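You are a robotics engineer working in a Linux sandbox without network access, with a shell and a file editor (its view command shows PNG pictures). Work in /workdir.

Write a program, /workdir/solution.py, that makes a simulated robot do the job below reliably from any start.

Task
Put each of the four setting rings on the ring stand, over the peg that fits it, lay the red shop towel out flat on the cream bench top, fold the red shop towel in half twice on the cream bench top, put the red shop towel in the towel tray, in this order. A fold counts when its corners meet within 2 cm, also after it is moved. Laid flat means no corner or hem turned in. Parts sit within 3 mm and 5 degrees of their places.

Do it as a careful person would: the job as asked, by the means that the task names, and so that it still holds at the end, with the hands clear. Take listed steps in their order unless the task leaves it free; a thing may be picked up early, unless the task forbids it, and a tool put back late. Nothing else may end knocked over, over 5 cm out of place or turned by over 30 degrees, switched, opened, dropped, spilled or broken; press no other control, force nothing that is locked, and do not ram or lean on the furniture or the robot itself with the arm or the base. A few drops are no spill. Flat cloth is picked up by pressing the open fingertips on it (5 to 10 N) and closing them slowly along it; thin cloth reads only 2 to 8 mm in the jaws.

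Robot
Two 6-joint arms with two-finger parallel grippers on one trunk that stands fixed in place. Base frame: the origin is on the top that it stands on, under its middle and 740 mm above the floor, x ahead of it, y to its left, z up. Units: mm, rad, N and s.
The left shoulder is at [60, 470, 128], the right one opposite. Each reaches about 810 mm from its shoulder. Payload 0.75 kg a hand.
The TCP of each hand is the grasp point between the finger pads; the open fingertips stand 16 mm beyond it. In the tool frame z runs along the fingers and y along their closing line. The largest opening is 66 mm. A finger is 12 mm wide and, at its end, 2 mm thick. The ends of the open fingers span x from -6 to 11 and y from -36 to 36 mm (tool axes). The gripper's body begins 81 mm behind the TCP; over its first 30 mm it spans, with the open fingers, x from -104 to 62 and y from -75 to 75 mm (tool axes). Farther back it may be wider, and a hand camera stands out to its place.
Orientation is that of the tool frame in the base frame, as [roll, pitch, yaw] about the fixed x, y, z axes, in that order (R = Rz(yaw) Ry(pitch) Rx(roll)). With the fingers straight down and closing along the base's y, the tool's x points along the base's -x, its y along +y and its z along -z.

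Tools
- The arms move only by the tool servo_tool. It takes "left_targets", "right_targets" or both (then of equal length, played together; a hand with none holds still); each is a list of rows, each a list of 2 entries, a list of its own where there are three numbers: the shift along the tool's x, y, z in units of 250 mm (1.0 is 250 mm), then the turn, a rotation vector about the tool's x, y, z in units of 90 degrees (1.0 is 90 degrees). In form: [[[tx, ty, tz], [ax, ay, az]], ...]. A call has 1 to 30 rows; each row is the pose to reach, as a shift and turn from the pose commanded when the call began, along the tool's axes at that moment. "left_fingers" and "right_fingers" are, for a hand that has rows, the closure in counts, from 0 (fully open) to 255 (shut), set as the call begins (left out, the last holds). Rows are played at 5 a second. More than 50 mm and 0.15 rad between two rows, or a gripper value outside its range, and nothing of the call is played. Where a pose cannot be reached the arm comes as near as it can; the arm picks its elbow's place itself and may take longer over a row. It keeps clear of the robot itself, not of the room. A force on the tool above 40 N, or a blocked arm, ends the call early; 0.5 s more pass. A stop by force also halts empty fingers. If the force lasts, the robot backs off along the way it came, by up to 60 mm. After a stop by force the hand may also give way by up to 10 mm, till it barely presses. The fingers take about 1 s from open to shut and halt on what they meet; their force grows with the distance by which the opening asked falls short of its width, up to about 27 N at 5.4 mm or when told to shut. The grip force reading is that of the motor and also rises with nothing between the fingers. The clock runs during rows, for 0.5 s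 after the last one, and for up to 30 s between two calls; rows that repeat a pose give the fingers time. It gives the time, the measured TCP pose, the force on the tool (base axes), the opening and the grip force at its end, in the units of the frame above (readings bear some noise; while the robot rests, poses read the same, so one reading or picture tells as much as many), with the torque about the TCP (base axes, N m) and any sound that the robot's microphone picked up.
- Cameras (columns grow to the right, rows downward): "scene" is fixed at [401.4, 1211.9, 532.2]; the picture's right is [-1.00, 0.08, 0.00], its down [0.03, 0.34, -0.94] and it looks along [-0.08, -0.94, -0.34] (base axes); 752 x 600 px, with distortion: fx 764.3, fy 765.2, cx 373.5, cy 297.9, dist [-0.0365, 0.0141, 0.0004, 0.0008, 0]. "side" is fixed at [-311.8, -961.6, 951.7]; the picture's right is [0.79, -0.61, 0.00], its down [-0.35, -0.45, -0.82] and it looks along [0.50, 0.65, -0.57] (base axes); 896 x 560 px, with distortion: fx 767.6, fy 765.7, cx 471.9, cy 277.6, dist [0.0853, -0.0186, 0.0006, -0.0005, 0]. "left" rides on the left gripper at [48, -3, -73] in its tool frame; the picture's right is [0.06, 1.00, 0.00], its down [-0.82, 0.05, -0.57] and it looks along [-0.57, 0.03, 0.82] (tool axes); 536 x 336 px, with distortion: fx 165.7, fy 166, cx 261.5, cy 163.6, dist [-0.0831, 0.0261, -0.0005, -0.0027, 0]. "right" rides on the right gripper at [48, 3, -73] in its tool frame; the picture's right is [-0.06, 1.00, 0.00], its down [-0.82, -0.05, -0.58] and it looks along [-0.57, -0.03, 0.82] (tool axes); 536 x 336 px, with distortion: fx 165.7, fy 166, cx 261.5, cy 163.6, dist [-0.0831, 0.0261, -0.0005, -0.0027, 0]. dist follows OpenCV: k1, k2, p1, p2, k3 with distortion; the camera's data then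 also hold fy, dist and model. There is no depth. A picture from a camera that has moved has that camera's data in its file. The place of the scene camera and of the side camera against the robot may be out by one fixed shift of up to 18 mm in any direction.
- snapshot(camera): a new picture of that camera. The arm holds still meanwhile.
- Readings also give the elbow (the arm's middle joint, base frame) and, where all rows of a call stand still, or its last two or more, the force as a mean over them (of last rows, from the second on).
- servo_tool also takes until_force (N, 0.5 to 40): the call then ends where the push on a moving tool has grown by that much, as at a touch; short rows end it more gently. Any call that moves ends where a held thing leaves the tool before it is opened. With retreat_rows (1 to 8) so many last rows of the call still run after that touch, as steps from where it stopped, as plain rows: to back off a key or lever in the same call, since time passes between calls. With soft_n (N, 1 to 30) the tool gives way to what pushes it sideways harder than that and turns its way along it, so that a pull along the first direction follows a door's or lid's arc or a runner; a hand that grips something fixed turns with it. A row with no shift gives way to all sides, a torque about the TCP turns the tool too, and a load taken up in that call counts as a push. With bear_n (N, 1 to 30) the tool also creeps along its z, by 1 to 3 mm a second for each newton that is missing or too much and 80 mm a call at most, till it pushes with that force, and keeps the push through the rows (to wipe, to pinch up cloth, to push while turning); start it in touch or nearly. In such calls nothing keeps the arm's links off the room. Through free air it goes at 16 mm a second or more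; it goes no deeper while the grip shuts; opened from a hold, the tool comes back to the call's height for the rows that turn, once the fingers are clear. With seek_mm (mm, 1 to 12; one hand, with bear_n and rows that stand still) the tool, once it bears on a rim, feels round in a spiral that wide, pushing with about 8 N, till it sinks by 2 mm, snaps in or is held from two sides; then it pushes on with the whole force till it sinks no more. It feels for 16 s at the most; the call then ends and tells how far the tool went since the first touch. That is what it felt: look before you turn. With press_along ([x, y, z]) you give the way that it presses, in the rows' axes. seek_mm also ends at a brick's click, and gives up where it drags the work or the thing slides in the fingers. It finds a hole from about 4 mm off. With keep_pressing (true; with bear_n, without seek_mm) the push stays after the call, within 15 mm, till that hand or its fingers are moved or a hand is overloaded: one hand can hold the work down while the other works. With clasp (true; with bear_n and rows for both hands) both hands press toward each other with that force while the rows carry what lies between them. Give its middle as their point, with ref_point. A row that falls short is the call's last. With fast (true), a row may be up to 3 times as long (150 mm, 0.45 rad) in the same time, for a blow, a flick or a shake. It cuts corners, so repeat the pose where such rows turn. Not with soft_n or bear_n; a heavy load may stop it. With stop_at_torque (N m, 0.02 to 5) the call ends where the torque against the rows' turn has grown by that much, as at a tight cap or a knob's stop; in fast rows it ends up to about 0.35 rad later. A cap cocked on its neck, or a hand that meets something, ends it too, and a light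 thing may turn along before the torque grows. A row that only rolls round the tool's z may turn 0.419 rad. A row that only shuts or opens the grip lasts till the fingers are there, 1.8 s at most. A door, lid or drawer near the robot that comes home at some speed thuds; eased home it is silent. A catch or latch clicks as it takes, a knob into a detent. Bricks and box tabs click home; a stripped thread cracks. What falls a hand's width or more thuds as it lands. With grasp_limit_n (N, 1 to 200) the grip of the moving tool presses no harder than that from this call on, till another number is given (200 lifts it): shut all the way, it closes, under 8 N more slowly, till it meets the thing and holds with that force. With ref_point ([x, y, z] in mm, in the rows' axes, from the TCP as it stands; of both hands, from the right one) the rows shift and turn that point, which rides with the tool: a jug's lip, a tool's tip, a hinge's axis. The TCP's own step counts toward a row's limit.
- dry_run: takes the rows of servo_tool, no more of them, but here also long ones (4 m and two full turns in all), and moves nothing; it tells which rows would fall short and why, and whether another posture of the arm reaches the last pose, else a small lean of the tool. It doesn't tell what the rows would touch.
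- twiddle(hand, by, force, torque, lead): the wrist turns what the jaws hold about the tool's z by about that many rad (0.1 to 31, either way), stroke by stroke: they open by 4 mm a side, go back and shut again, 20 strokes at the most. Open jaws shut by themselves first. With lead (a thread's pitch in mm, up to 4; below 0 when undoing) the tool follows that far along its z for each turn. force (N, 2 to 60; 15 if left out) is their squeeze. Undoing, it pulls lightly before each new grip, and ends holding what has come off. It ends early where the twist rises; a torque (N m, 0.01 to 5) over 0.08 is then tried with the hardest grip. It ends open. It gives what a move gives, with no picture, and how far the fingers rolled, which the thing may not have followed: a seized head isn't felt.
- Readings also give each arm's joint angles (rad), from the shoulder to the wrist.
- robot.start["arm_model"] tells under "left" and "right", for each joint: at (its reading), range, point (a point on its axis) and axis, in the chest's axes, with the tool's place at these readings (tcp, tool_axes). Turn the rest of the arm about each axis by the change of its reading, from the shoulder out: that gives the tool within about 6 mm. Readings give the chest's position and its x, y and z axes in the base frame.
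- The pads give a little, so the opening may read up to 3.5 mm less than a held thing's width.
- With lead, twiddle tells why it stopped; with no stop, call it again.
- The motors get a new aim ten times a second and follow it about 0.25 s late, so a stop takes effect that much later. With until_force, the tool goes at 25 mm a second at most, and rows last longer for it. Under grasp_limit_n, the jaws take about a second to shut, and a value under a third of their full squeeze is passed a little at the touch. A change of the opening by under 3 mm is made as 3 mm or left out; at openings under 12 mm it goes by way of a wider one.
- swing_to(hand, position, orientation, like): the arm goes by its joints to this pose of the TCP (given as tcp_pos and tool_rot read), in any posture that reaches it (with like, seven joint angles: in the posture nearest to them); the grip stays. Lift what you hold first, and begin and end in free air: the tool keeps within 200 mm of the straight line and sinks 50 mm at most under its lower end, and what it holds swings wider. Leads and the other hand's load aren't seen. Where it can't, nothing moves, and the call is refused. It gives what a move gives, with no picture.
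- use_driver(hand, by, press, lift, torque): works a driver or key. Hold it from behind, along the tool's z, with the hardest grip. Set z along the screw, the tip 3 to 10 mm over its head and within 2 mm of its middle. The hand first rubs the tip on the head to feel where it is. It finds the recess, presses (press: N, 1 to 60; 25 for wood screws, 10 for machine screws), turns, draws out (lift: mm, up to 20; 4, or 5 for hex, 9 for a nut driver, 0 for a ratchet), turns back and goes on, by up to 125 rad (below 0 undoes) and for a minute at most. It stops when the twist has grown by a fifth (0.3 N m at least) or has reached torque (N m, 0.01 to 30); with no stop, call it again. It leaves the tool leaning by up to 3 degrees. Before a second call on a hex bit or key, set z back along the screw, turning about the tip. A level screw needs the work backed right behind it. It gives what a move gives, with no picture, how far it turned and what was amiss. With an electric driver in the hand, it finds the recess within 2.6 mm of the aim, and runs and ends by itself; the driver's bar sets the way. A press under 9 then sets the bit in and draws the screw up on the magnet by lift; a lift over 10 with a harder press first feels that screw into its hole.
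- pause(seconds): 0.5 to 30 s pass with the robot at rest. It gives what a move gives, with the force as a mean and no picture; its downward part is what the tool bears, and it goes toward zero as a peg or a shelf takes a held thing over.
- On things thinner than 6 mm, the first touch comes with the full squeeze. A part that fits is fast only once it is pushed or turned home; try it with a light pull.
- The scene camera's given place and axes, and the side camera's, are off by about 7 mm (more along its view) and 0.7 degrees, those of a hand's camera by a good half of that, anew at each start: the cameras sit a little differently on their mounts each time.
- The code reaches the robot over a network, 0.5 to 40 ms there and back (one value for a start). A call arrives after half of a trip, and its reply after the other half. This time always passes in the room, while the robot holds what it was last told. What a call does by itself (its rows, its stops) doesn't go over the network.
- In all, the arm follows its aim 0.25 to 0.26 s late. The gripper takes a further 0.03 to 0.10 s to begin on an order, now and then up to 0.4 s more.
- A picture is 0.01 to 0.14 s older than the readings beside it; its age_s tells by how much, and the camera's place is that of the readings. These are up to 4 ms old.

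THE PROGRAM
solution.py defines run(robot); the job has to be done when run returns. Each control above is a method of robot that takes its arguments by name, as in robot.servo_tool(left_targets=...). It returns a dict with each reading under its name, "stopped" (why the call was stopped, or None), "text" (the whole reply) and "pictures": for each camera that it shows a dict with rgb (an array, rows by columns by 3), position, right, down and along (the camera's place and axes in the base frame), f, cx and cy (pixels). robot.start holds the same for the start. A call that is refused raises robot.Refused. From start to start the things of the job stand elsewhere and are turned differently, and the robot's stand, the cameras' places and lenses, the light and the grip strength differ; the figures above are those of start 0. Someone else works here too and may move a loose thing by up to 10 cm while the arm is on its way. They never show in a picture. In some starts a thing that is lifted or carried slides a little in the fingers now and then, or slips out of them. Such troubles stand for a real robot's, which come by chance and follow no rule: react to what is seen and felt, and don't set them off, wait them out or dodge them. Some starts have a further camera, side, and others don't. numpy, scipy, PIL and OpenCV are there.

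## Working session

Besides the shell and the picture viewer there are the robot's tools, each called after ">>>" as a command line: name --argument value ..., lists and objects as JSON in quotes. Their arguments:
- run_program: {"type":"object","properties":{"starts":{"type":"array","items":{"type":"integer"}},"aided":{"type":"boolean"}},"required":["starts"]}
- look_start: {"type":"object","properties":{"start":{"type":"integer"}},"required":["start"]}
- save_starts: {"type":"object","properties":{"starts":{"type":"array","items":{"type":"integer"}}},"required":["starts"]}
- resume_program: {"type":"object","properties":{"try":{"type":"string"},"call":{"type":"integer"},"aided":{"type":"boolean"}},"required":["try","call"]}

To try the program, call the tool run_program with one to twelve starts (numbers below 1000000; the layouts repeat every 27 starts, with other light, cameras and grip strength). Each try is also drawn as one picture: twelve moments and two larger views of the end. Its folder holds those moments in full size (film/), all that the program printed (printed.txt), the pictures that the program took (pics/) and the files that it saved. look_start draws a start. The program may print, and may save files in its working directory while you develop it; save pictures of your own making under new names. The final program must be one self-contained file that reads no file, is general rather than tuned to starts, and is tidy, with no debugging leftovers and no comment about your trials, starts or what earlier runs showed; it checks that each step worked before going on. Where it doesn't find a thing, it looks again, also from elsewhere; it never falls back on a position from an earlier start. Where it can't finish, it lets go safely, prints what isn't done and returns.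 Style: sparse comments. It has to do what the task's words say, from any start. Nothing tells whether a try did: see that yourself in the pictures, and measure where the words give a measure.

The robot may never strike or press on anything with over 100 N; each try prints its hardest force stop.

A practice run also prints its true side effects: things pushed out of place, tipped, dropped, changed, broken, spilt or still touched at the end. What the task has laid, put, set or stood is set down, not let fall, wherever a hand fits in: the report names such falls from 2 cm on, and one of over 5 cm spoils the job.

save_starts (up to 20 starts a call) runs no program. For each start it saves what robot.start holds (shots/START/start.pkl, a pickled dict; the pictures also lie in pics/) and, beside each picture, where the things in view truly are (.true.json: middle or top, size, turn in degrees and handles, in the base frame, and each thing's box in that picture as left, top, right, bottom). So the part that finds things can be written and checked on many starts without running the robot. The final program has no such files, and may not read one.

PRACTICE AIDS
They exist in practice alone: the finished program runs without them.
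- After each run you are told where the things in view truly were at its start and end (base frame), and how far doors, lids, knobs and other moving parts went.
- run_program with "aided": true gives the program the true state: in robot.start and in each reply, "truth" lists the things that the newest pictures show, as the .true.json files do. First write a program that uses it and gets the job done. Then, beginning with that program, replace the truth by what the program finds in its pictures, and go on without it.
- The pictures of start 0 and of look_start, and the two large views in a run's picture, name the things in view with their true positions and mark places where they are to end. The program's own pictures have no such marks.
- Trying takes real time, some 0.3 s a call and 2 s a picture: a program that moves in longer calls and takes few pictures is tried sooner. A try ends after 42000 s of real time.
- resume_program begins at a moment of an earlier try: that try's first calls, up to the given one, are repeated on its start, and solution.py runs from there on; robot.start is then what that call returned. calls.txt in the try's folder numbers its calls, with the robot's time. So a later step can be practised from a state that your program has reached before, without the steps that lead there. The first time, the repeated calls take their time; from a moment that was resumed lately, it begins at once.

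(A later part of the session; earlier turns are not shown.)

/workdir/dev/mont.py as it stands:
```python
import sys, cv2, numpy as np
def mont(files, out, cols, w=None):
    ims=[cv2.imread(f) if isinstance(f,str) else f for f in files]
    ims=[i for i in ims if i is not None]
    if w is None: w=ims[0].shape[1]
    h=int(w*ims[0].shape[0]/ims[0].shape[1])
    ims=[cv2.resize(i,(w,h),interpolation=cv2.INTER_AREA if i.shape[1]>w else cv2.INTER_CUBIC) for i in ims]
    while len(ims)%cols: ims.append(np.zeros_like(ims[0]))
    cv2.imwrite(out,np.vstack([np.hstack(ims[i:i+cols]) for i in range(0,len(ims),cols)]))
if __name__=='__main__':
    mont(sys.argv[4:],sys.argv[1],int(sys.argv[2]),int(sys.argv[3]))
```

>>> run_program --starts '[10,13,19,21,37,40,46,48,64,67,73,75]' --aided true

```text
start 10: the program ran to its end; ended at 788 s after 444 calls; force stops 0; side effects: none; picture: runs/069_start10/film.png
truly, at the start (base frame, mm): ring stand middle [523.0, 306.0, 21.0], turned 7.0 degrees; tiny setting ring middle [628.0, -235.0, 8.0], turned -108.0 degrees; small setting ring middle [564.0, -315.0, 8.0], turned 28.0 degrees; middle setting ring middle [498.0, -215.0, 8.0], turned 88.0 degrees; large setting ring middle [581.0, -113.0, 8.0], turned 62.0 degrees; red shop towel middle [303.0, 429.0, 20.0], its own corners [[286.0, 424.0, 1.0], [237.0, 378.0, 16.0], [253.0, 390.0, 19.0], [338.0, 532.0, 1.0]], 22% lying open; cream bench top top [335.0, 30.0, 0.0], turned -90.0 degrees; towel tray top [320.0, -320.0, 4.0], turned -90.0 degrees; towel tray middle [320.0, -320.0, 15.0], turned -90.0 degrees
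truly, at the end (base frame, mm): ring stand middle [523.0, 306.0, 21.0], turned 7.0 degrees; tiny setting ring middle [628.0, -235.0, 8.0], turned -108.0 degrees; small setting ring middle [564.0, -315.0, 8.0], turned 28.0 degrees; middle setting ring middle [498.0, -215.0, 8.0], turned 88.0 degrees; large setting ring middle [581.0, -113.0, 8.0], turned 62.0 degrees; red shop towel middle [408.0, -4.0, 4.0], its own corners [[274.0, -174.0, 6.0], [537.0, -134.0, 19.0], [539.0, 165.0, 5.0], [259.0, 134.0, 1.0]], 83% lying open; cream bench top top [335.0, 30.0, 0.0], turned -90.0 degrees; towel tray top [320.0, -320.0, 4.0], turned -90.0 degrees; towel tray middle [320.0, -320.0, 15.0], turned -90.0 degrees

start 13: the program ran to its end; ended at 542 s after 357 calls; force stops 0; side effects: none; picture: runs/069_start13/film.png
truly, at the start (base frame, mm): ring stand middle [579.0, 304.0, 21.0], turned -146.0 degrees; tiny setting ring middle [404.0, -546.0, 8.0], turned -106.0 degrees; small setting ring middle [540.0, -369.0, 8.0], turned -37.0 degrees; middle setting ring middle [526.0, -223.0, 8.0], turned -151.0 degrees; large setting ring middle [652.0, -296.0, 8.0], turned -109.0 degrees; red shop towel middle [265.0, 337.0, 17.0], its own corners [[238.0, 333.0, 1.0], [201.0, 272.0, 7.0], [188.0, 291.0, 29.0], [381.0, 425.0, 1.0]], 24% lying open; cream bench top top [335.0, 30.0, 0.0], turned -90.0 degrees; towel tray top [320.0, -320.0, 4.0], turned -90.0 degrees; towel tray middle [320.0, -320.0, 15.0], turned -90.0 degrees
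truly, at the end (base frame, mm): ring stand middle [579.0, 304.0, 21.0], turned -146.0 degrees; tiny setting ring middle [404.0, -546.0, 8.0], turned -106.0 degrees; small setting ring middle [540.0, -369.0, 8.0], turned -37.0 degrees; middle setting ring middle [526.0, -223.0, 8.0], turned -151.0 degrees; large setting ring middle [652.0, -296.0, 8.0], turned -109.0 degrees; red shop towel middle [242.0, 43.0, 1.0], its own corners [[112.0, 207.0, 1.0], [71.0, -101.0, 2.0], [373.0, -120.0, 2.0], [415.0, 187.0, 1.0]], 93% lying open; cream bench top top [335.0, 30.0, 0.0], turned -90.0 degrees; towel tray top [320.0, -320.0, 4.0], turned -90.0 degrees; towel tray middle [320.0, -320.0, 15.0], turned -90.0 degrees

start 19: the program ran to its end; ended at 811 s after 428 calls; force stops 0; side effects: none; picture: runs/069_start19/film.png
truly, at the start (base frame, mm): ring stand middle [371.0, 213.0, 21.0], turned 6.0 degrees; tiny setting ring middle [543.0, 116.0, 8.0], turned -30.0 degrees; small setting ring middle [431.0, -515.0, 8.0], turned 133.0 degrees; middle setting ring middle [575.0, -254.0, 8.0], turned -36.0 degrees; large setting ring middle [575.0, -30.0, 8.0], turned 75.0 degrees; red shop towel middle [353.0, 409.0, 18.0], its own corners [[331.0, 401.0, 1.0], [292.0, 363.0, 20.0], [311.0, 360.0, 20.0], [396.0, 514.0, 1.0]], 24% lying open; cream bench top top [335.0, 30.0, 0.0], turned -90.0 degrees; towel tray top [320.0, -320.0, 4.0], turned -90.0 degrees; towel tray middle [320.0, -320.0, 15.0], turned -90.0 degrees
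truly, at the end (base frame, mm): ring stand middle [370.0, 213.0, 21.0], turned 6.0 degrees; tiny setting ring middle [543.0, 116.0, 8.0], turned -30.0 degrees; small setting ring middle [431.0, -515.0, 8.0], turned 133.0 degrees; middle setting ring middle [575.0, -254.0, 8.0], turned -36.0 degrees; large setting ring middle [575.0, -30.0, 8.0], turned 75.0 degrees; red shop towel middle [232.0, 20.0, 4.0], its own corners [[394.0, 148.0, 1.0], [333.0, 14.0, 9.0], [110.0, -142.0, 9.0], [110.0, 139.0, 2.0]], 71% lying open; cream bench top top [335.0, 30.0, 0.0], turned -90.0 degrees; towel tray top [320.0, -320.0, 4.0], turned -90.0 degrees; towel tray middle [320.0, -320.0, 15.0], turned -90.0 degrees
crash

start 21: the program ran to its end; ended at 534 s after 351 calls; force stops 0; side effects: none; picture: runs/069_start21/film.png
truly, at the start (base frame, mm): ring stand middle [521.0, 284.0, 21.0], turned -60.0 degrees; tiny setting ring middle [607.0, 20.0, 8.0], turned -121.0 degrees; small setting ring middle [561.0, -173.0, 8.0], turned 176.0 degrees; middle setting ring middle [539.0, -287.0, 8.0], turned 64.0 degrees; large setting ring middle [554.0, -81.0, 8.0], turned -105.0 degrees; red shop towel middle [285.0, 348.0, 17.0], its own corners [[265.0, 345.0, 1.0], [212.0, 300.0, 18.0], [229.0, 296.0, 18.0], [356.0, 419.0, 1.0]], 26% lying open; cream bench top top [335.0, 30.0, 0.0], turned -90.0 degrees; towel tray top [320.0, -320.0, 4.0], turned -90.0 degrees; towel tray middle [320.0, -320.0, 15.0], turned -90.0 degrees
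truly, at the end (base frame, mm): ring stand middle [521.0, 285.0, 21.0], turned -60.0 degrees; tiny setting ring middle [607.0, 20.0, 8.0], turned -121.0 degrees; small setting ring middle [561.0, -173.0, 8.0], turned 176.0 degrees; middle setting ring middle [539.0, -287.0, 8.0], turned 64.0 degrees; large setting ring middle [554.0, -81.0, 8.0], turned -105.0 degrees; red shop towel middle [261.0, 52.0, 1.0], its own corners [[108.0, 193.0, 1.0], [110.0, -115.0, 1.0], [415.0, -93.0, 1.0], [410.0, 217.0, 1.0]], 93% lying open; cream bench top top [335.0, 30.0, 0.0], turned -90.0 degrees; towel tray top [320.0, -320.0, 4.0], turned -90.0 degrees; towel tray middle [320.0, -320.0, 15.0], turned -90.0 degrees

start 37: the program ran to its end; ended at 754 s after 434 calls; force stops 0; side effects: none; picture: runs/069_start37/film.png
truly, at the start (base frame, mm): ring stand middle [523.0, 306.0, 21.0], turned 7.0 degrees; tiny setting ring middle [628.0, -235.0, 8.0], turned -108.0 degrees; small setting ring middle [564.0, -315.0, 8.0], turned 28.0 degrees; middle setting ring middle [498.0, -215.0, 8.0], turned 88.0 degrees; large setting ring middle [581.0, -113.0, 8.0], turned 62.0 degrees; red shop towel middle [303.0, 429.0, 20.0], its own corners [[286.0, 424.0, 1.0], [237.0, 378.0, 16.0], [253.0, 390.0, 19.0], [338.0, 532.0, 1.0]], 22% lying open; cream bench top top [335.0, 30.0, 0.0], turned -90.0 degrees; towel tray top [320.0, -320.0, 4.0], turned -90.0 degrees; towel tray middle [320.0, -320.0, 15.0], turned -90.0 degrees
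truly, at the end (base frame, mm): ring stand middle [523.0, 306.0, 21.0], turned 7.0 degrees; tiny setting ring middle [628.0, -235.0, 8.0], turned -108.0 degrees; small setting ring middle [564.0, -315.0, 8.0], turned 28.0 degrees; middle setting ring middle [498.0, -215.0, 8.0], turned 88.0 degrees; large setting ring middle [581.0, -113.0, 8.0], turned 62.0 degrees; red shop towel middle [229.0, 31.0, 2.0], its own corners [[377.0, -113.0, 1.0], [74.0, -126.0, 1.0], [89.0, 185.0, 1.0], [392.0, 179.0, 4.0]], 90% lying open; cream bench top top [335.0, 30.0, 0.0], turned -90.0 degrees; towel tray top [320.0, -320.0, 4.0], turned -90.0 degrees; towel tray middle [320.0, -320.0, 15.0], turned -90.0 degrees

start 40: the program ran to its end; ended at 567 s after 357 calls; force stops 0; side effects: none; picture: runs/069_start40/film.png
truly, at the start (base frame, mm): ring stand middle [579.0, 304.0, 21.0], turned -146.0 degrees; tiny setting ring middle [404.0, -546.0, 8.0], turned -106.0 degrees; small setting ring middle [540.0, -369.0, 8.0], turned -37.0 degrees; middle setting ring middle [526.0, -223.0, 8.0], turned -151.0 degrees; large setting ring middle [652.0, -296.0, 8.0], turned -109.0 degrees; red shop towel middle [265.0, 337.0, 17.0], its own corners [[238.0, 333.0, 1.0], [201.0, 272.0, 7.0], [188.0, 291.0, 29.0], [381.0, 425.0, 1.0]], 24% lying open; cream bench top top [335.0, 30.0, 0.0], turned -90.0 degrees; towel tray top [320.0, -320.0, 4.0], turned -90.0 degrees; towel tray middle [320.0, -320.0, 15.0], turned -90.0 degrees
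truly, at the end (base frame, mm): ring stand middle [579.0, 305.0, 21.0], turned -146.0 degrees; tiny setting ring middle [404.0, -546.0, 8.0], turned -106.0 degrees; small setting ring middle [540.0, -369.0, 8.0], turned -37.0 degrees; middle setting ring middle [526.0, -223.0, 8.0], turned -151.0 degrees; large setting ring middle [652.0, -296.0, 8.0], turned -109.0 degrees; red shop towel middle [309.0, 39.0, 2.0], its own corners [[174.0, -116.0, 1.0], [477.0, -111.0, 5.0], [444.0, 200.0, 3.0], [173.0, 157.0, 1.0]], 92% lying open; cream bench top top [335.0, 30.0, 0.0], turned -90.0 degrees; towel tray top [320.0, -320.0, 4.0], turned -90.0 degrees; towel tray middle [320.0, -320.0, 15.0], turned -90.0 degrees

start 46: the program ran to its end; ended at 544 s after 348 calls; force stops 0; side effects: none; picture: runs/069_start46/film.png
truly, at the start (base frame, mm): ring stand middle [371.0, 213.0, 21.0], turned 6.0 degrees; tiny setting ring middle [543.0, 116.0, 8.0], turned -30.0 degrees; small setting ring middle [431.0, -515.0, 8.0], turned 133.0 degrees; middle setting ring middle [575.0, -254.0, 8.0], turned -36.0 degrees; large setting ring middle [575.0, -30.0, 8.0], turned 75.0 degrees; red shop towel middle [353.0, 409.0, 18.0], its own corners [[331.0, 401.0, 1.0], [292.0, 363.0, 20.0], [312.0, 360.0, 20.0], [396.0, 514.0, 1.0]], 24% lying open; cream bench top top [335.0, 30.0, 0.0], turned -90.0 degrees; towel tray top [320.0, -320.0, 4.0], turned -90.0 degrees; towel tray middle [320.0, -320.0, 15.0], turned -90.0 degrees
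truly, at the end (base frame, mm): ring stand middle [370.0, 212.0, 21.0], turned 6.0 degrees; tiny setting ring middle [543.0, 116.0, 8.0], turned -30.0 degrees; small setting ring middle [431.0, -515.0, 8.0], turned 133.0 degrees; middle setting ring middle [575.0, -254.0, 8.0], turned -36.0 degrees; large setting ring middle [575.0, -30.0, 8.0], turned 75.0 degrees; red shop towel middle [243.0, 5.0, 4.0], its own corners [[401.0, 142.0, 6.0], [108.0, 154.0, 3.0], [105.0, -153.0, 1.0], [313.0, -82.0, 1.0]], 80% lying open; cream bench top top [335.0, 30.0, 0.0], turned -90.0 degrees; towel tray top [320.0, -320.0, 4.0], turned -90.0 degrees; towel tray middle [320.0, -320.0, 15.0], turned -90.0 degrees

start 48: the program ran to its end; ended at 540 s after 342 calls; force stops 0; side effects: none; picture: runs/069_start48/film.png
truly, at the start (base frame, mm): ring stand middle [521.0, 284.0, 21.0], turned -60.0 degrees; tiny setting ring middle [607.0, 20.0, 8.0], turned -121.0 degrees; small setting ring middle [561.0, -173.0, 8.0], turned 176.0 degrees; middle setting ring middle [539.0, -287.0, 8.0], turned 64.0 degrees; large setting ring middle [554.0, -81.0, 8.0], turned -105.0 degrees; red shop towel middle [285.0, 348.0, 17.0], its own corners [[265.0, 345.0, 1.0], [212.0, 300.0, 18.0], [229.0, 296.0, 18.0], [356.0, 419.0, 1.0]], 26% lying open; cream bench top top [335.0, 30.0, 0.0], turned -90.0 degrees; towel tray top [320.0, -320.0, 4.0], turned -90.0 degrees; towel tray middle [320.0, -320.0, 15.0], turned -90.0 degrees
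truly, at the end (base frame, mm): ring stand middle [520.0, 284.0, 21.0], turned -60.0 degrees; tiny setting ring middle [607.0, 20.0, 8.0], turned -121.0 degrees; small setting ring middle [561.0, -173.0, 8.0], turned 176.0 degrees; middle setting ring middle [539.0, -287.0, 8.0], turned 64.0 degrees; large setting ring middle [554.0, -81.0, 8.0], turned -105.0 degrees; red shop towel middle [236.0, 56.0, 2.0], its own corners [[77.0, 218.0, 1.0], [107.0, -63.0, 1.0], [395.0, -102.0, 1.0], [387.0, 188.0, 1.0]], 90% lying open; cream bench top top [335.0, 30.0, 0.0], turned -90.0 degrees; towel tray top [320.0, -320.0, 4.0], turned -90.0 degrees; towel tray middle [320.0, -320.0, 15.0], turned -90.0 degrees

start 64: the program ran to its end; ended at 559 s after 339 calls; force stops 0; side effects: none; picture: runs/069_start64/film.png
truly, at the start (base frame, mm): ring stand middle [523.0, 306.0, 21.0], turned 7.0 degrees; tiny setting ring middle [628.0, -235.0, 8.0], turned -108.0 degrees; small setting ring middle [564.0, -315.0, 8.0], turned 28.0 degrees; middle setting ring middle [498.0, -215.0, 8.0], turned 88.0 degrees; large setting ring middle [581.0, -113.0, 8.0], turned 62.0 degrees; red shop towel middle [303.0, 429.0, 20.0], its own corners [[286.0, 424.0, 1.0], [237.0, 378.0, 16.0], [253.0, 390.0, 19.0], [338.0, 532.0, 1.0]], 22% lying open; cream bench top top [335.0, 30.0, 0.0], turned -90.0 degrees; towel tray top [320.0, -320.0, 4.0], turned -90.0 degrees; towel tray middle [320.0, -320.0, 15.0], turned -90.0 degrees
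truly, at the end (base frame, mm): ring stand middle [523.0, 306.0, 21.0], turned 7.0 degrees; tiny setting ring middle [628.0, -235.0, 8.0], turned -108.0 degrees; small setting ring middle [564.0, -315.0, 8.0], turned 28.0 degrees; middle setting ring middle [498.0, -215.0, 8.0], turned 88.0 degrees; large setting ring middle [581.0, -113.0, 8.0], turned 62.0 degrees; red shop towel middle [243.0, 33.0, 2.0], its own corners [[397.0, 192.0, 1.0], [319.0, -35.0, 1.0], [90.0, -133.0, 4.0], [98.0, 176.0, 8.0]], 88% lying open; cream bench top top [335.0, 30.0, 0.0], turned -90.0 degrees; towel tray top [320.0, -320.0, 4.0], turned -90.0 degrees; towel tray middle [320.0, -320.0, 15.0], turned -90.0 degrees

start 67: the program ran to its end; ended at 536 s after 343 calls; force stops 0; side effects: none; picture: runs/069_start67/film.png
truly, at the start (base frame, mm): ring stand middle [579.0, 304.0, 21.0], turned -146.0 degrees; tiny setting ring middle [404.0, -546.0, 8.0], turned -106.0 degrees; small setting ring middle [541.0, -369.0, 8.0], turned -37.0 degrees; middle setting ring middle [526.0, -222.0, 8.0], turned -151.0 degrees; large setting ring middle [652.0, -296.0, 8.0], turned -109.0 degrees; red shop towel middle [265.0, 337.0, 17.0], its own corners [[238.0, 334.0, 1.0], [200.0, 272.0, 7.0], [187.0, 291.0, 29.0], [381.0, 425.0, 1.0]], 24% lying open; cream bench top top [335.0, 30.0, 0.0], turned -90.0 degrees; towel tray top [320.0, -320.0, 4.0], turned -90.0 degrees; towel tray middle [320.0, -320.0, 15.0], turned -90.0 degrees
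truly, at the end (base frame, mm): ring stand middle [578.0, 308.0, 21.0], turned -146.0 degrees; tiny setting ring middle [404.0, -546.0, 8.0], turned -106.0 degrees; small setting ring middle [541.0, -369.0, 8.0], turned -37.0 degrees; middle setting ring middle [526.0, -222.0, 8.0], turned -151.0 degrees; large setting ring middle [652.0, -296.0, 8.0], turned -109.0 degrees; red shop towel middle [266.0, 37.0, 1.0], its own corners [[116.0, 180.0, 1.0], [113.0, -127.0, 1.0], [418.0, -104.0, 8.0], [419.0, 201.0, 1.0]], 92% lying open; cream bench top top [335.0, 30.0, 0.0], turned -90.0 degrees; towel tray top [320.0, -320.0, 4.0], turned -90.0 degrees; towel tray middle [320.0, -320.0, 15.0], turned -90.0 degrees

start 73: the program ran to its end; ended at 534 s after 348 calls; force stops 0; side effects: none; picture: runs/069_start73/film.png
truly, at the start (base frame, mm): ring stand middle [371.0, 213.0, 21.0], turned 6.0 degrees; tiny setting ring middle [543.0, 116.0, 8.0], turned -30.0 degrees; small setting ring middle [431.0, -515.0, 8.0], turned 133.0 degrees; middle setting ring middle [575.0, -254.0, 8.0], turned -36.0 degrees; large setting ring middle [575.0, -30.0, 8.0], turned 75.0 degrees; red shop towel middle [353.0, 409.0, 18.0], its own corners [[331.0, 401.0, 1.0], [292.0, 363.0, 20.0], [312.0, 360.0, 20.0], [396.0, 514.0, 1.0]], 24% lying open; cream bench top top [335.0, 30.0, 0.0], turned -90.0 degrees; towel tray top [320.0, -320.0, 4.0], turned -90.0 degrees; towel tray middle [320.0, -320.0, 15.0], turned -90.0 degrees
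truly, at the end (base frame, mm): ring stand middle [372.0, 215.0, 21.0], turned 6.0 degrees; tiny setting ring middle [543.0, 116.0, 8.0], turned -30.0 degrees; small setting ring middle [431.0, -515.0, 8.0], turned 133.0 degrees; middle setting ring middle [575.0, -254.0, 8.0], turned -36.0 degrees; large setting ring middle [575.0, -30.0, 8.0], turned 75.0 degrees; red shop towel middle [284.0, 10.0, 2.0], its own corners [[147.0, 169.0, 1.0], [151.0, -114.0, 1.0], [424.0, -141.0, 1.0], [449.0, 159.0, 1.0]], 92% lying open; cream bench top top [335.0, 30.0, 0.0], turned -90.0 degrees; towel tray top [320.0, -320.0, 4.0], turned -90.0 degrees; towel tray middle [320.0, -320.0, 15.0], turned -90.0 degrees

start 75: the program ran to its end; ended at 593 s after 367 calls; force stops 0; side effects: none; picture: runs/069_start75/film.png
truly, at the start (base frame, mm): ring stand middle [521.0, 284.0, 21.0], turned -60.0 degrees; tiny setting ring middle [607.0, 20.0, 8.0], turned -121.0 degrees; small setting ring middle [561.0, -173.0, 8.0], turned 176.0 degrees; middle setting ring middle [539.0, -286.0, 8.0], turned 64.0 degrees; large setting ring middle [554.0, -81.0, 8.0], turned -105.0 degrees; red shop towel middle [285.0, 348.0, 17.0], its own corners [[264.0, 345.0, 1.0], [212.0, 300.0, 18.0], [229.0, 296.0, 18.0], [356.0, 419.0, 1.0]], 26% lying open; cream bench top top [335.0, 30.0, 0.0], turned -90.0 degrees; towel tray top [320.0, -320.0, 4.0], turned -90.0 degrees; towel tray middle [320.0, -320.0, 15.0], turned -90.0 degrees
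truly, at the end (base frame, mm): ring stand middle [522.0, 286.0, 21.0], turned -60.0 degrees; tiny setting ring middle [607.0, 20.0, 8.0], turned -121.0 degrees; small setting ring middle [561.0, -173.0, 8.0], turned 176.0 degrees; middle setting ring middle [539.0, -286.0, 8.0], turned 64.0 degrees; large setting ring middle [556.0, -81.0, 8.0], turned -105.0 degrees; red shop towel middle [369.0, 47.0, 2.0], its own corners [[215.0, 215.0, 1.0], [227.0, -94.0, 17.0], [520.0, -119.0, 1.0], [505.0, 163.0, 1.0]], 89% lying open; cream bench top top [335.0, 30.0, 0.0], turned -90.0 degrees; towel tray top [320.0, -320.0, 4.0], turned -90.0 degrees; towel tray middle [320.0, -320.0, 15.0], turned -90.0 degrees
```

```bash
cd /workdir; for d in runs/069_*; do echo $d; grep -h "WIPE\|TROUBLE\|CRASH\|STAGE\| spread " $d/log.txt | sed 's/(array.*//' | cut -c1-150; done
```

```text
runs/069_start10
[130 167s] spread 0 area 0.23 
[158 246s] spread 1 area 0.51 
[185 321s] spread 2 area 0.50 
[207 364s] spread 3 area 0.50 
[229 408s] spread 4 area 0.56 
[251 452s] spread 5 area 0.70 
[273 500s] spread 6 area 0.79 
[295 551s] spread 7 area 0.78 
[317 602s] spread 8 area 0.85 
[342 655s] spread 9 area 1.00 
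[342 655s] STAGE nearly near [289, 289, 300, 307] max 438 open 0.97 | seen [308, 314, 306, 304] lacks 13 strays 8 area 1.000 | [[215, -146, 10], [502,
[359 677s] WIPE 0 {'F': 3, 'lean': 0.3} B4/10 B17/17 .8/3 .8/1 -> .10/7 B18/17 .3/6 .4/1 17.00
[376 699s] WIPE 1 {'F': 1.5, 'lean': 0.3} .10/7 B18/17 .3/6 .4/1 -> B11/7 B18/18 B12/6 A14/1 18.00
[393 721s] WIPE 2 {'F': 1.5, 'lean': 0.3} B11/7 B18/18 B12/6 A14/1 -> B6/12 B12/18 .8/5 .9/1 18.00
[410 744s] WIPE 0 {'F': 3, 'lean': 0} B6/12 B12/18 .8/5 .9/1 -> B11/7 B17/18 .3/6 .5/1 18.00
[427 765s] WIPE 1 {'F': 3, 'lean': 0.3} B11/7 B17/18 .3/6 .5/1 -> B13/6 B14/19 B12/6 A16/1 19.00
[444 788s] WIPE 3 {'F': 1.5, 'lean': 0.3} B13/6 B14/19 B12/6 A16/1 -> .10/6 B16/19 .8/5 A19/1 23.00
runs/069_start13
[190 269s] spread 0 area 0.24 
[221 344s] spread 1 area 0.60 
[249 397s] spread 2 area 1.00 
[249 397s] STAGE nearly near [309, 297, 297, 312] max 437 open 0.97 | seen [304, 296, 311, 315] lacks 9 strays 7 area 0.995 | [[100, 188, 1], [71, -12
[269 422s] WIPE 0 {'F': 1.5, 'lean': 0} .2/1 .5/8 .5/2 .2/1 -> .7/1 B1/10 .9/2 .10/1 14.00
[286 450s] WIPE 1 {'F': 1.5, 'lean': 0} .7/1 B1/10 .9/2 .10/1 -> .12/1 .3/3 .8/3 .0/1 9.00
[306 475s] WIPE 2 {'F': 1.5, 'lean': 0} .12/1 .3/3 .8/3 .0/1 -> .6/1 .5/6 .7/1 .12/1 13.00
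[323 497s] WIPE 3 {'F': 1.5, 'lean': 0.3} .6/1 .5/6 .7/1 .12/1 -> .10/1 .8/2 .10/2 .8/1 11.00
[340 521s] WIPE 0 {'F': 1.5, 'lean': 0} .10/1 .8/2 .10/2 .8/1 -> .3/1 .4/3 .7/2 A17/1 11.00
[357 542s] WIPE 3 {'F': 3, 'lean': 0} .3/1 .4/3 .7/2 A17/1 -> .9/1 .8/2 .10/2 .8/1 10.00
runs/069_start19
[190 269s] spread 0 area 0.24 
[197 286s] TROUBLE the fingers didn't catch the towel
[202 294s] spread 1 area 0.25 
[231 370s] spread 2 area 0.43 
[253 421s] spread 3 area 0.46 
[275 470s] spread 4 area 0.48 
[298 524s] spread 5 area 0.53 
[306 546s] TROUBLE the fingers didn't catch the towel
[312 554s] spread 6 area 0.51 
[334 605s] spread 7 area 0.57 
[356 649s] spread 8 area 0.61 
[378 695s] spread 9 area 0.78 
[400 747s] spread 10 area 0.72 
[408 771s] TROUBLE the fingers didn't catch the towel
[414 779s] spread 11 area 0.72 
[422 803s] TROUBLE the fingers didn't catch the towel
[428 811s] CRASH Traceback (most recent call last):
runs/069_start21
[190 269s] spread 0 area 0.26 
[218 343s] spread 1 area 0.67 
[243 389s] spread 2 area 0.99 
[243 389s] STAGE nearly near [302, 302, 308, 307] max 440 open 0.96 | seen [294, 312, 314, 305] lacks 9 strays 13 area 0.992 | [[85, 183, 1], [97, -11
[263 413s] WIPE 0 {'F': 3, 'lean': 0.3} .12/1 .10/2 .9/1 .2/1 -> B3/13 .2/1 .9/1 .10/1 13.00
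[280 435s] WIPE 0 {'F': 1.5, 'lean': 0} B3/13 .2/1 .9/1 .10/1 -> .5/1 .2/1 .9/1 A13/1 11.00
[297 457s] WIPE 3 {'F': 1.5, 'lean': 0} .5/1 .2/1 .9/1 A13/1 -> .10/1 .12/2 .11/1 .5/1 9.00
[314 484s] WIPE 1 {'F': 1.5, 'lean': 0.3} .10/1 .12/2 .11/1 .5/1 -> .8/1 .12/1 .5/1 .7/1 18.00
[331 506s] WIPE 2 {'F': 1.5, 'lean': 0} .8/1 .12/1 .5/1 .7/1 -> .6/1 .11/1 .11/1 .12/1 11.00
[351 534s] WIPE 1 {'F': 3, 'lean': 0.3} .6/1 .11/1 .11/1 .12/1 -> .7/1 .9/1 .12/1 .3/1 9.00
runs/069_start37
[130 167s] spread 0 area 0.23 
[178 277s] spread 1 area 0.74 
[200 321s] spread 2 area 0.79 
[222 368s] spread 3 area 0.78 
[244 414s] spread 4 area 0.82 
[266 466s] spread 5 area 0.81 
[288 508s] spread 6 area 0.81 
[310 566s] spread 7 area 0.78 
[332 616s] spread 8 area 0.98 
[332 616s] STAGE nearly near [315, 311, 287, 287] max 439 open 0.94 | seen [294, 285, 316, 322] lacks 9 strays 29 area 0.975 | [[406, -113, 1], [91, -
[349 638s] WIPE 2 {'F': 3, 'lean': 0.3} .1/1 .3/1 B29/11 .6/3 -> .7/1 .5/1 A31/1 .6/3 17.00
[366 661s] WIPE 2 {'F': 1.5, 'lean': 0.3} .7/1 .5/1 A31/1 .6/3 -> .6/1 .2/1 A17/1 .4/2 22.00
[383 683s] WIPE 0 {'F': 1.5, 'lean': 0.3} .6/1 .2/1 A17/1 .4/2 -> A16/1 .6/1 .3/1 .7/3 17.00
[400 705s] WIPE 0 {'F': 1.5, 'lean': 0} A16/1 .6/1 .3/1 .7/3 -> A13/1 .7/1 .6/1 .8/3 18.00
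[417 732s] WIPE 1 {'F': 3, 'lean': 0.3} A13/1 .7/1 .6/1 .8/3 -> A14/1 .4/1 .9/1 .5/1 14.00
[434 754s] WIPE 3 {'F': 1.5, 'lean': 0.3} A14/1 .4/1 .9/1 .5/1 -> A15/1 .4/1 .7/1 B11/4 13.00
runs/069_start40
[190 270s] spread 0 area 0.24 
[219 350s] spread 1 area 0.55 
[227 373s] TROUBLE the fingers didn't catch the towel
[233 380s] spread 2 area 0.58 
[255 432s] spread 3 area 1.02 
[255 432s] STAGE nearly near [290, 314, 283, 283] max 442 open 1.00 | seen [309, 311, 313, 310] lacks 16 strays 11 area 1.019 | [[94, -116, 1], [408, 
[272 455s] WIPE 3 {'F': 1.5, 'lean': 0.3} .4/1 .4/2 .9/2 A39/1 -> .3/1 A17/2 .7/2 A37/1 22.00
[289 477s] WIPE 1 {'F': 3, 'lean': 0.3} .3/1 A17/2 .7/2 A37/1 -> .4/1 .6/2 A13/2 A44/1 12.00
[306 499s] WIPE 2 {'F': 1.5, 'lean': 0} .4/1 .6/2 A13/2 A44/1 -> .9/1 B14/4 .9/2 A35/1 10.00
[323 521s] WIPE 1 {'F': 1.5, 'lean': 0.3} .9/1 B14/4 .9/2 A35/1 -> .7/1 .6/6 A14/2 A46/1 12.00
[340 543s] WIPE 2 {'F': 1.5, 'lean': 0.3} .7/1 .6/6 A14/2 A46/1 -> .10/1 B13/8 .10/2 A33/1 10.00
[357 567s] WIPE 3 {'F': 1.5, 'lean': 0.3} .10/1 B13/8 .10/2 A33/1 -> .3/1 .5/5 A13/3 A41/1 9.00
runs/069_start46
[190 270s] spread 0 area 0.24 
[197 287s] TROUBLE the fingers didn't catch the towel
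[208 298s] spread 1 area 0.25 
[236 378s] spread 2 area 0.47 
[258 424s] spread 3 area 0.97 
[258 424s] STAGE nearly near [246, 301, 255, 246] max 427 open 0.94 | seen [308, 311, 311, 285] lacks 40 strays 47 area 0.966 | [[403, 179, 14], [96, 
[258 424s] TROUBLE wipe out of reach
[263 429s] WIPE 0 {'F': 3, 'lean': 0.3} B3/14 .8/1 .2/1 A80/1 -> B1/14 .7/1 .2/1 A78/1 28.00
[280 450s] WIPE 3 {'F': 1.5, 'lean': 0} B1/14 .7/1 .2/1 A78/1 -> .10/1 .5/1 A28/1 A61/3 32.00
[297 477s] WIPE 2 {'F': 1.5, 'lean': 0.3} .10/1 .5/1 A28/1 A61/3 -> .6/8 .8/1 .8/1 A67/1 25.00
[314 499s] WIPE 3 {'F': 1.5, 'lean': 0.3} .6/8 .8/1 .8/1 A67/1 -> .3/4 .1/1 .11/1 A83/1 10.00
[331 521s] WIPE 1 {'F': 3, 'lean': 0} .3/4 .1/1 .11/1 A83/1 -> .4/5 .9/3 .8/1 A77/1 20.00
[348 544s] WIPE 3 {'F': 3, 'lean': 0} .4/5 .9/3 .8/1 A77/1 -> .2/6 .3/3 .10/1 A63/1 33.00
runs/069_start48
[190 276s] spread 0 area 0.26 
[218 352s] spread 1 area 0.62 
[240 396s] spread 2 area 0.96 
[240 396s] STAGE nearly near [287, 287, 288, 307] max 437 open 0.93 | seen [318, 315, 270, 302] lacks 7 strays 10 area 0.963 | [[96, 184, 3], [131, -1
[257 423s] WIPE 1 {'F': 1.5, 'lean': 0.3} .8/3 A27/1 .9/1 .4/1 -> A17/3 A30/2 .8/1 .0/1 18.00
[274 445s] WIPE 0 {'F': 3, 'lean': 0} A17/3 A30/2 .8/1 .0/1 -> .9/1 A28/1 .9/1 .10/1 17.00
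[291 473s] WIPE 1 {'F': 3, 'lean': 0} .9/1 A28/1 .9/1 .10/1 -> A13/1 A35/2 .12/1 .4/1 18.00
[308 494s] WIPE 0 {'F': 1.5, 'lean': 0} A13/1 A35/2 .12/1 .4/1 -> B11/5 A33/2 .8/1 A15/1 18.00
[325 517s] WIPE 3 {'F': 1.5, 'lean': 0} B11/5 A33/2 .8/1 A15/1 -> .11/1 A31/1 .11/1 .1/1 15.00
[342 540s] WIPE 2 {'F': 1.5, 'lean': 0} .11/1 A31/1 .11/1 .1/1 -> A14/1 A23/1 .12/1 A13/1 17.00
runs/069_start64
[130 168s] spread 0 area 0.23 
[157 244s] spread 1 area 0.41 
[165 263s] TROUBLE the fingers didn't catch the towel
[171 268s] spread 2 area 0.41 
[193 312s] spread 3 area 0.46 
[215 362s] spread 4 area 0.89 
[237 414s] spread 5 area 0.94 
[237 414s] STAGE nearly near [248, 200, 200, 290] max 400 open 0.91 | seen [310, 309, 294, 301] lacks 48 strays 62 area 0.941 | [[400, 176, 1], [314, 
[254 437s] WIPE 1 {'F': 1.5, 'lean': 0} .4/1 A97/1 A31/2 .10/8 -> .12/1 A80/1 B11/7 B16/7 25.00
[271 464s] WIPE 2 {'F': 3, 'lean': 0} .12/1 A80/1 B11/7 B16/7 -> .11/1 A87/1 .6/6 .5/8 13.00
[288 486s] WIPE 1 {'F': 1.5, 'lean': 0.3} .11/1 A87/1 .6/6 .5/8 -> .6/1 A89/1 .3/3 B6/12 19.00
[305 509s] WIPE 3 {'F': 1.5, 'lean': 0.3} .6/1 A89/1 .3/3 B6/12 -> .3/1 A99/1 .7/4 B12/5 13.00
[322 537s] WIPE 3 {'F': 3, 'lean': 0} .3/1 A99/1 .7/4 B12/5 -> .6/1 A104/1 .8/5 B11/9 19.00
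[339 559s] WIPE 0 {'F': 3, 'lean': 0} .6/1 A104/1 .8/5 B11/9 -> .0/1 A86/1 .6/4 .10/8 14.00
runs/069_start67
[190 270s] spread 0 area 0.24 
[219 348s] spread 1 area 0.55 
[241 398s] spread 2 area 0.98 
[241 398s] STAGE nearly near [298, 298, 311, 306] max 441 open 0.95 | seen [309, 289, 311, 307] lacks 9 strays 18 area 0.980 | [[89, 181, 1], [93, -11
[258 421s] WIPE 0 {'F': 3, 'lean': 0.3} A18/1 .8/1 .7/3 .3/1 -> B4/12 .8/1 .5/4 .11/1 12.00
[275 444s] WIPE 0 {'F': 1.5, 'lean': 0.3} B4/12 .8/1 .5/4 .11/1 -> .8/2 .5/1 .7/5 .9/1 8.00
[292 470s] WIPE 1 {'F': 3, 'lean': 0.3} .8/2 .5/1 .7/5 .9/1 -> .12/1 .4/1 .5/5 .2/1 12.00
[309 492s] WIPE 2 {'F': 3, 'lean': 0.3} .12/1 .4/1 .5/5 .2/1 -> .4/1 .8/1 B3/13 .11/1 13.00
[326 515s] WIPE 2 {'F': 3, 'lean': 0} .4/1 .8/1 B3/13 .11/1 -> .5/1 .7/1 .9/7 .9/1 12.00
[343 536s] WIPE 3 {'F': 3, 'lean': 0.3} .5/1 .7/1 .9/7 .9/1 -> .7/1 .7/1 B12/8 .6/1 9.00
runs/069_start73
[190 273s] spread 0 area 0.24 
[221 348s] spread 1 area 0.78 
[243 389s] spread 2 area 0.98 
[243 389s] STAGE nearly near [295, 270, 270, 298] max 435 open 0.94 | seen [314, 322, 299, 278] lacks 14 strays 35 area 0.980 | [[93, 186, 1], [137, -
[260 416s] WIPE 1 {'F': 1.5, 'lean': 0} .8/1 A33/1 .8/1 B11/13 -> .3/1 A33/1 A15/1 A19/1 25.00
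[277 437s] WIPE 2 {'F': 1.5, 'lean': 0} .3/1 A33/1 A15/1 A19/1 -> .9/2 A29/1 A14/1 .8/1 16.00
[297 466s] WIPE 1 {'F': 1.5, 'lean': 0} .9/2 A29/1 A14/1 .8/1 -> .3/1 A34/1 A13/1 .12/1 13.00
[314 489s] WIPE 2 {'F': 3, 'lean': 0.3} .3/1 A34/1 A13/1 .12/1 -> .10/4 A28/1 .8/1 .8/1 16.00
[331 511s] WIPE 0 {'F': 1.5, 'lean': 0} .10/4 A28/1 .8/1 .8/1 -> .10/1 A30/1 .5/1 .2/1 13.00
[348 534s] WIPE 3 {'F': 3, 'lean': 0.3} .10/1 A30/1 .5/1 .2/1 -> .8/1 A43/1 .10/1 .6/1 16.00
runs/069_start75
[190 270s] spread 0 area 0.26 
[219 346s] spread 1 area 0.61 
[241 397s] spread 2 area 0.55 
[263 447s] spread 3 area 0.91 
[285 490s] spread 4 area 1.01 
[285 490s] STAGE nearly near [296, 300, 297, 296] max 431 open 0.98 | seen [314, 309, 298, 312] lacks 16 strays 9 area 1.007 | [[217, 190, 1], [222, -
[302 512s] WIPE 1 {'F': 1.5, 'lean': 0} .6/1 B7/13 .10/4 A15/1 -> .6/1 B6/12 .4/5 A19/1 12.00
[302 512s] TROUBLE wipe out of reach
[309 518s] WIPE 3 {'F': 3, 'lean': 0.3} .6/1 B6/12 .4/5 A19/1 -> .6/1 B5/12 .3/5 A18/1 12.00
[326 541s] WIPE 1 {'F': 1.5, 'lean': 0} .6/1 B5/12 .3/5 A18/1 -> .5/1 B6/15 .4/4 A21/1 15.00
[326 541s] TROUBLE wipe out of reach
[333 547s] WIPE 3 {'F': 1.5, 'lean': 0} .5/1 B6/15 .4/4 A21/1 -> .6/1 B6/15 .3/4 A20/1 15.00
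[350 570s] WIPE 0 {'F': 1.5, 'lean': 0.3} .6/1 B6/15 .3/4 A20/1 -> .9/1 B5/17 .7/2 .10/1 17.00
[367 593s] WIPE 2 {'F': 1.5, 'lean': 0.3} .9/1 B5/17 .7/2 .10/1 -> .7/1 B8/17 A14/1 .6/1 17.00
```

```bash
cd /workdir && python3 dev/mont.py /tmp/m.png 6 300 $(ls runs/069_start10/*{before,after,shape}.png | sort | tail -18 | head -15) $(ls runs/069_start75/*{before,after,shape}.png | sort | awk -F/ '$3>"0285"' | head -3)  $(ls runs/069_start37/*{before,after,shape}.png | sort | tail -18 | head -6) $(ls runs/069_start40/*{before,after,shape}.png | sort | tail -18 | head -3) $(ls runs/069_start73/*{before,after,shape}.png | sort | awk -F/ '$3>"0244"' | head -3); sed -n '/^\[342/,/^\[376/p' runs/069_start10/log.txt | grep "down\|wiped"
```

```text
[348 665s]   down right at [263. -83.] err [1.9 0.6 1.3] closing -1.2 lean 0.30 F 6.01 w 0.00
[348 665s]   down left at [430. 110.] err [ 2.6 -2.1  1.4] closing 0.3 lean 0.00 F 14.68 w 30.00
[349 668s]   wiped right at [263. -83.] err [-61.1 -73.3   1.3] closing 91.6 lean 0.30 F 3.50 w 0.00
[349 668s]   wiped left at [430. 110.] err [ 2.  -2.7  1.5] closing -0.6 lean 0.00 F 13.80 w 30.00
[365 686s]   down right at [438. -65.] err [0.1 0.5 1.1] closing -0.0 lean 0.30 F 4.50 w 0.00
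[365 686s]   down left at [255. 113.] err [ 1.8 -4.8  1.3] closing -0.7 lean 0.00 F 15.66 w 30.00
[366 689s]   wiped right at [438. -65.] err [ 60.7 -61.3   1.1] closing -82.7 lean 0.30 F 5.50 w 0.00
[366 689s]   wiped left at [255. 113.] err [ 1.8 -4.8  1.3] closing -0.7 lean 0.00 F 14.60 w 30.00
```

View /tmp/m.png

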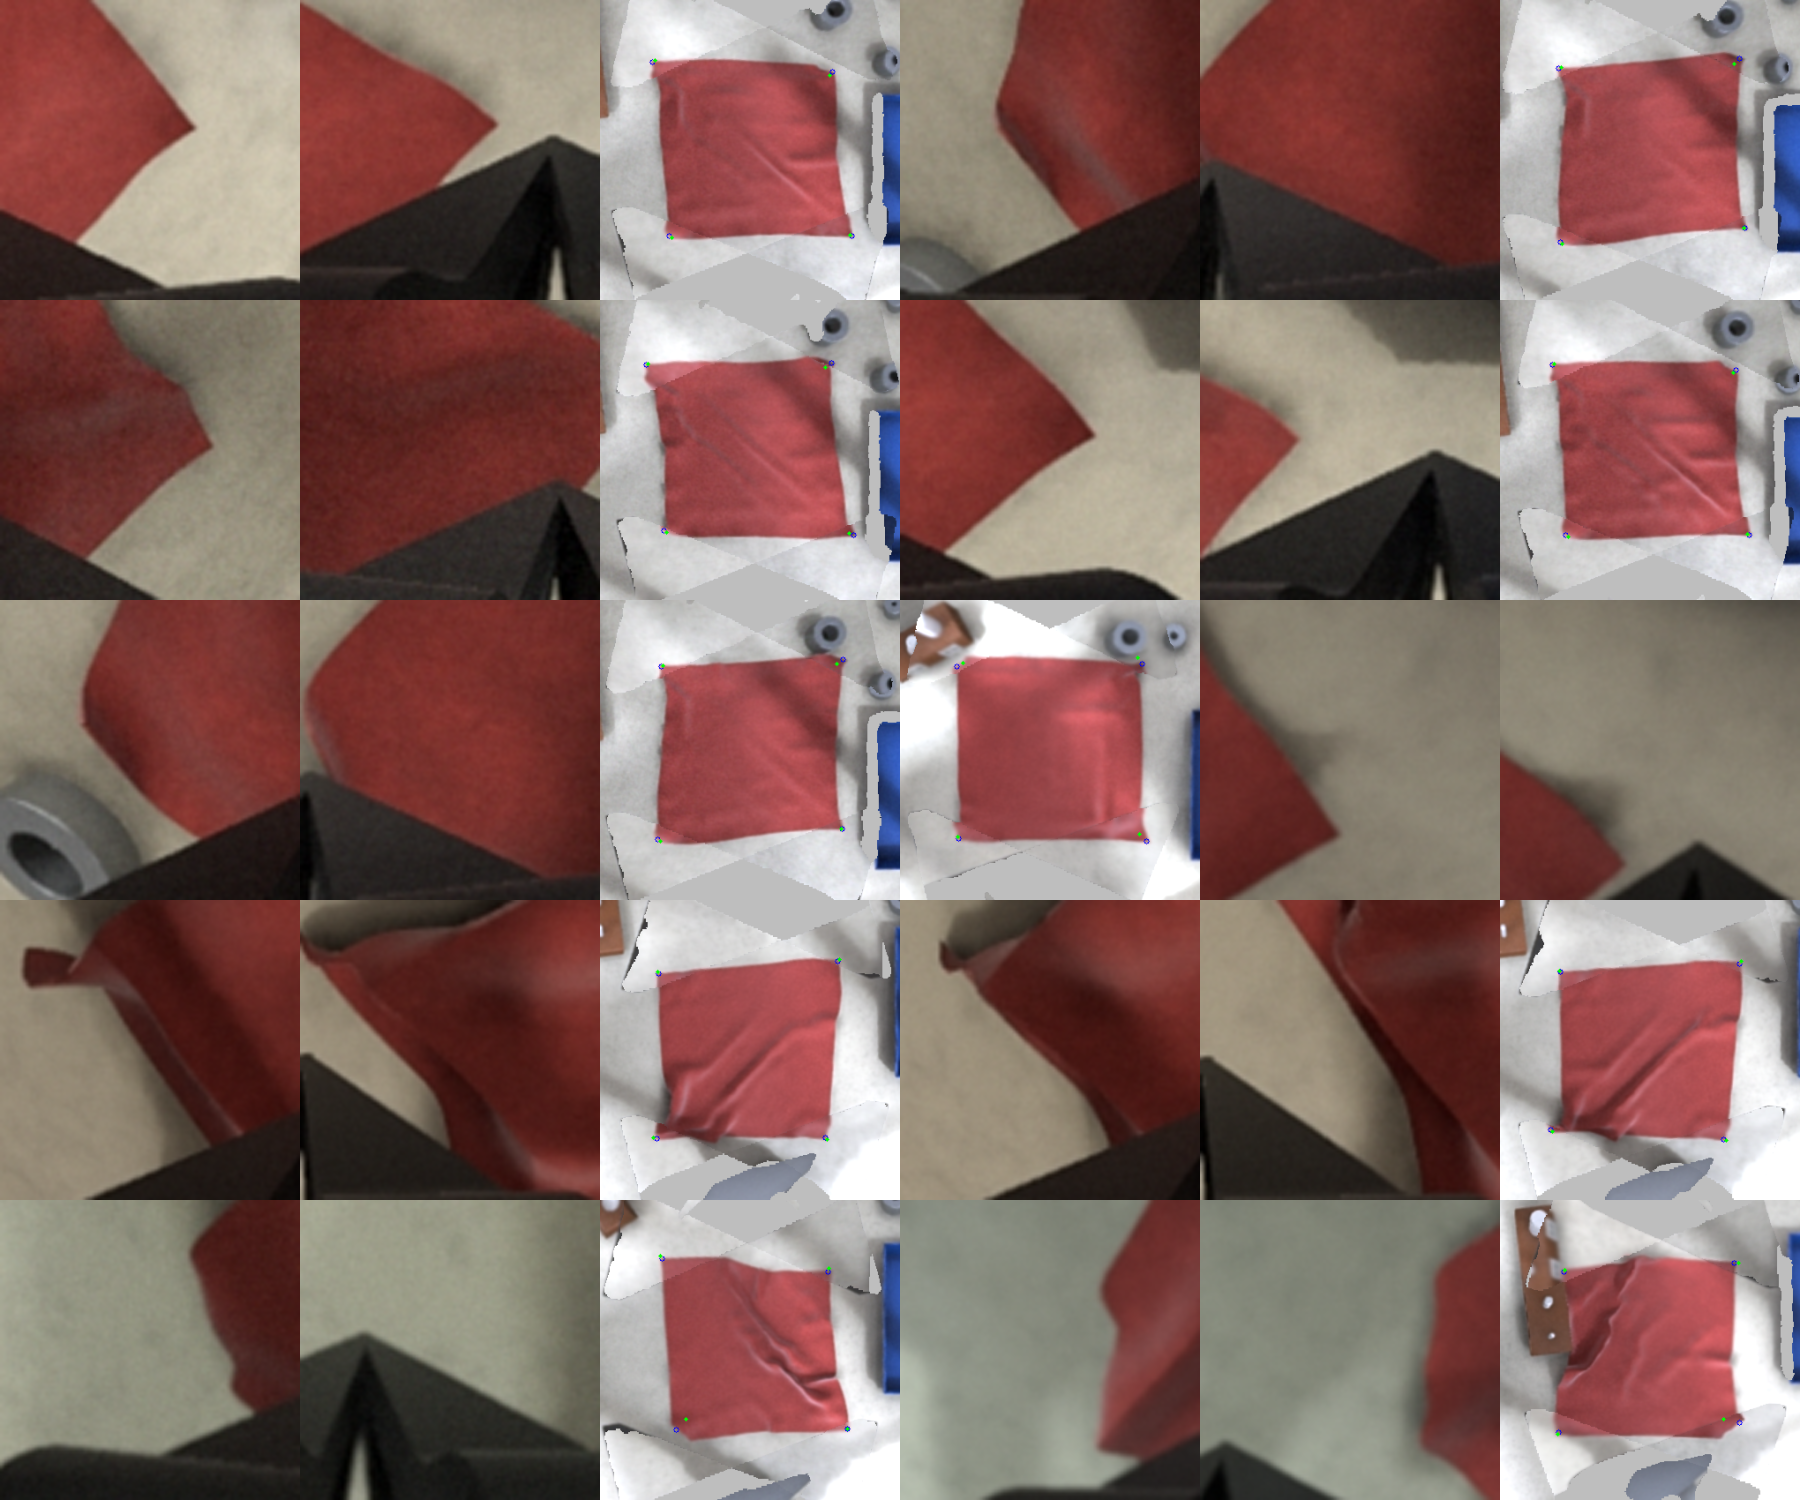

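```bash
cd /workdir && cat dev/mont.py; python3 dev/mont.py /tmp/m.png 8 240 $(ls runs/069_start37/*{shape,hang3}.png | sort | head -24) $(ls runs/069_start10/*{shape,hang3}.png | sort | head -24) 
```

```text
import sys, cv2, numpy as np
def mont(files, out, cols, w=None):
    ims=[cv2.imread(f) if isinstance(f,str) else f for f in files]
    ims=[i for i in ims if i is not None]
    if w is None: w=ims[0].shape[1]
    h=int(w*ims[0].shape[0]/ims[0].shape[1])
    ims=[cv2.resize(i,(w,h),interpolation=cv2.INTER_AREA if i.shape[1]>w else cv2.INTER_CUBIC) for i in ims]
    while len(ims)%cols: ims.append(np.zeros_like(ims[0]))
    cv2.imwrite(out,np.vstack([np.hstack(ims[i:i+cols]) for i in range(0,len(ims),cols)]))
if __name__=='__main__':
    mont(sys.argv[4:],sys.argv[1],int(sys.argv[2]),int(sys.argv[3]))
```

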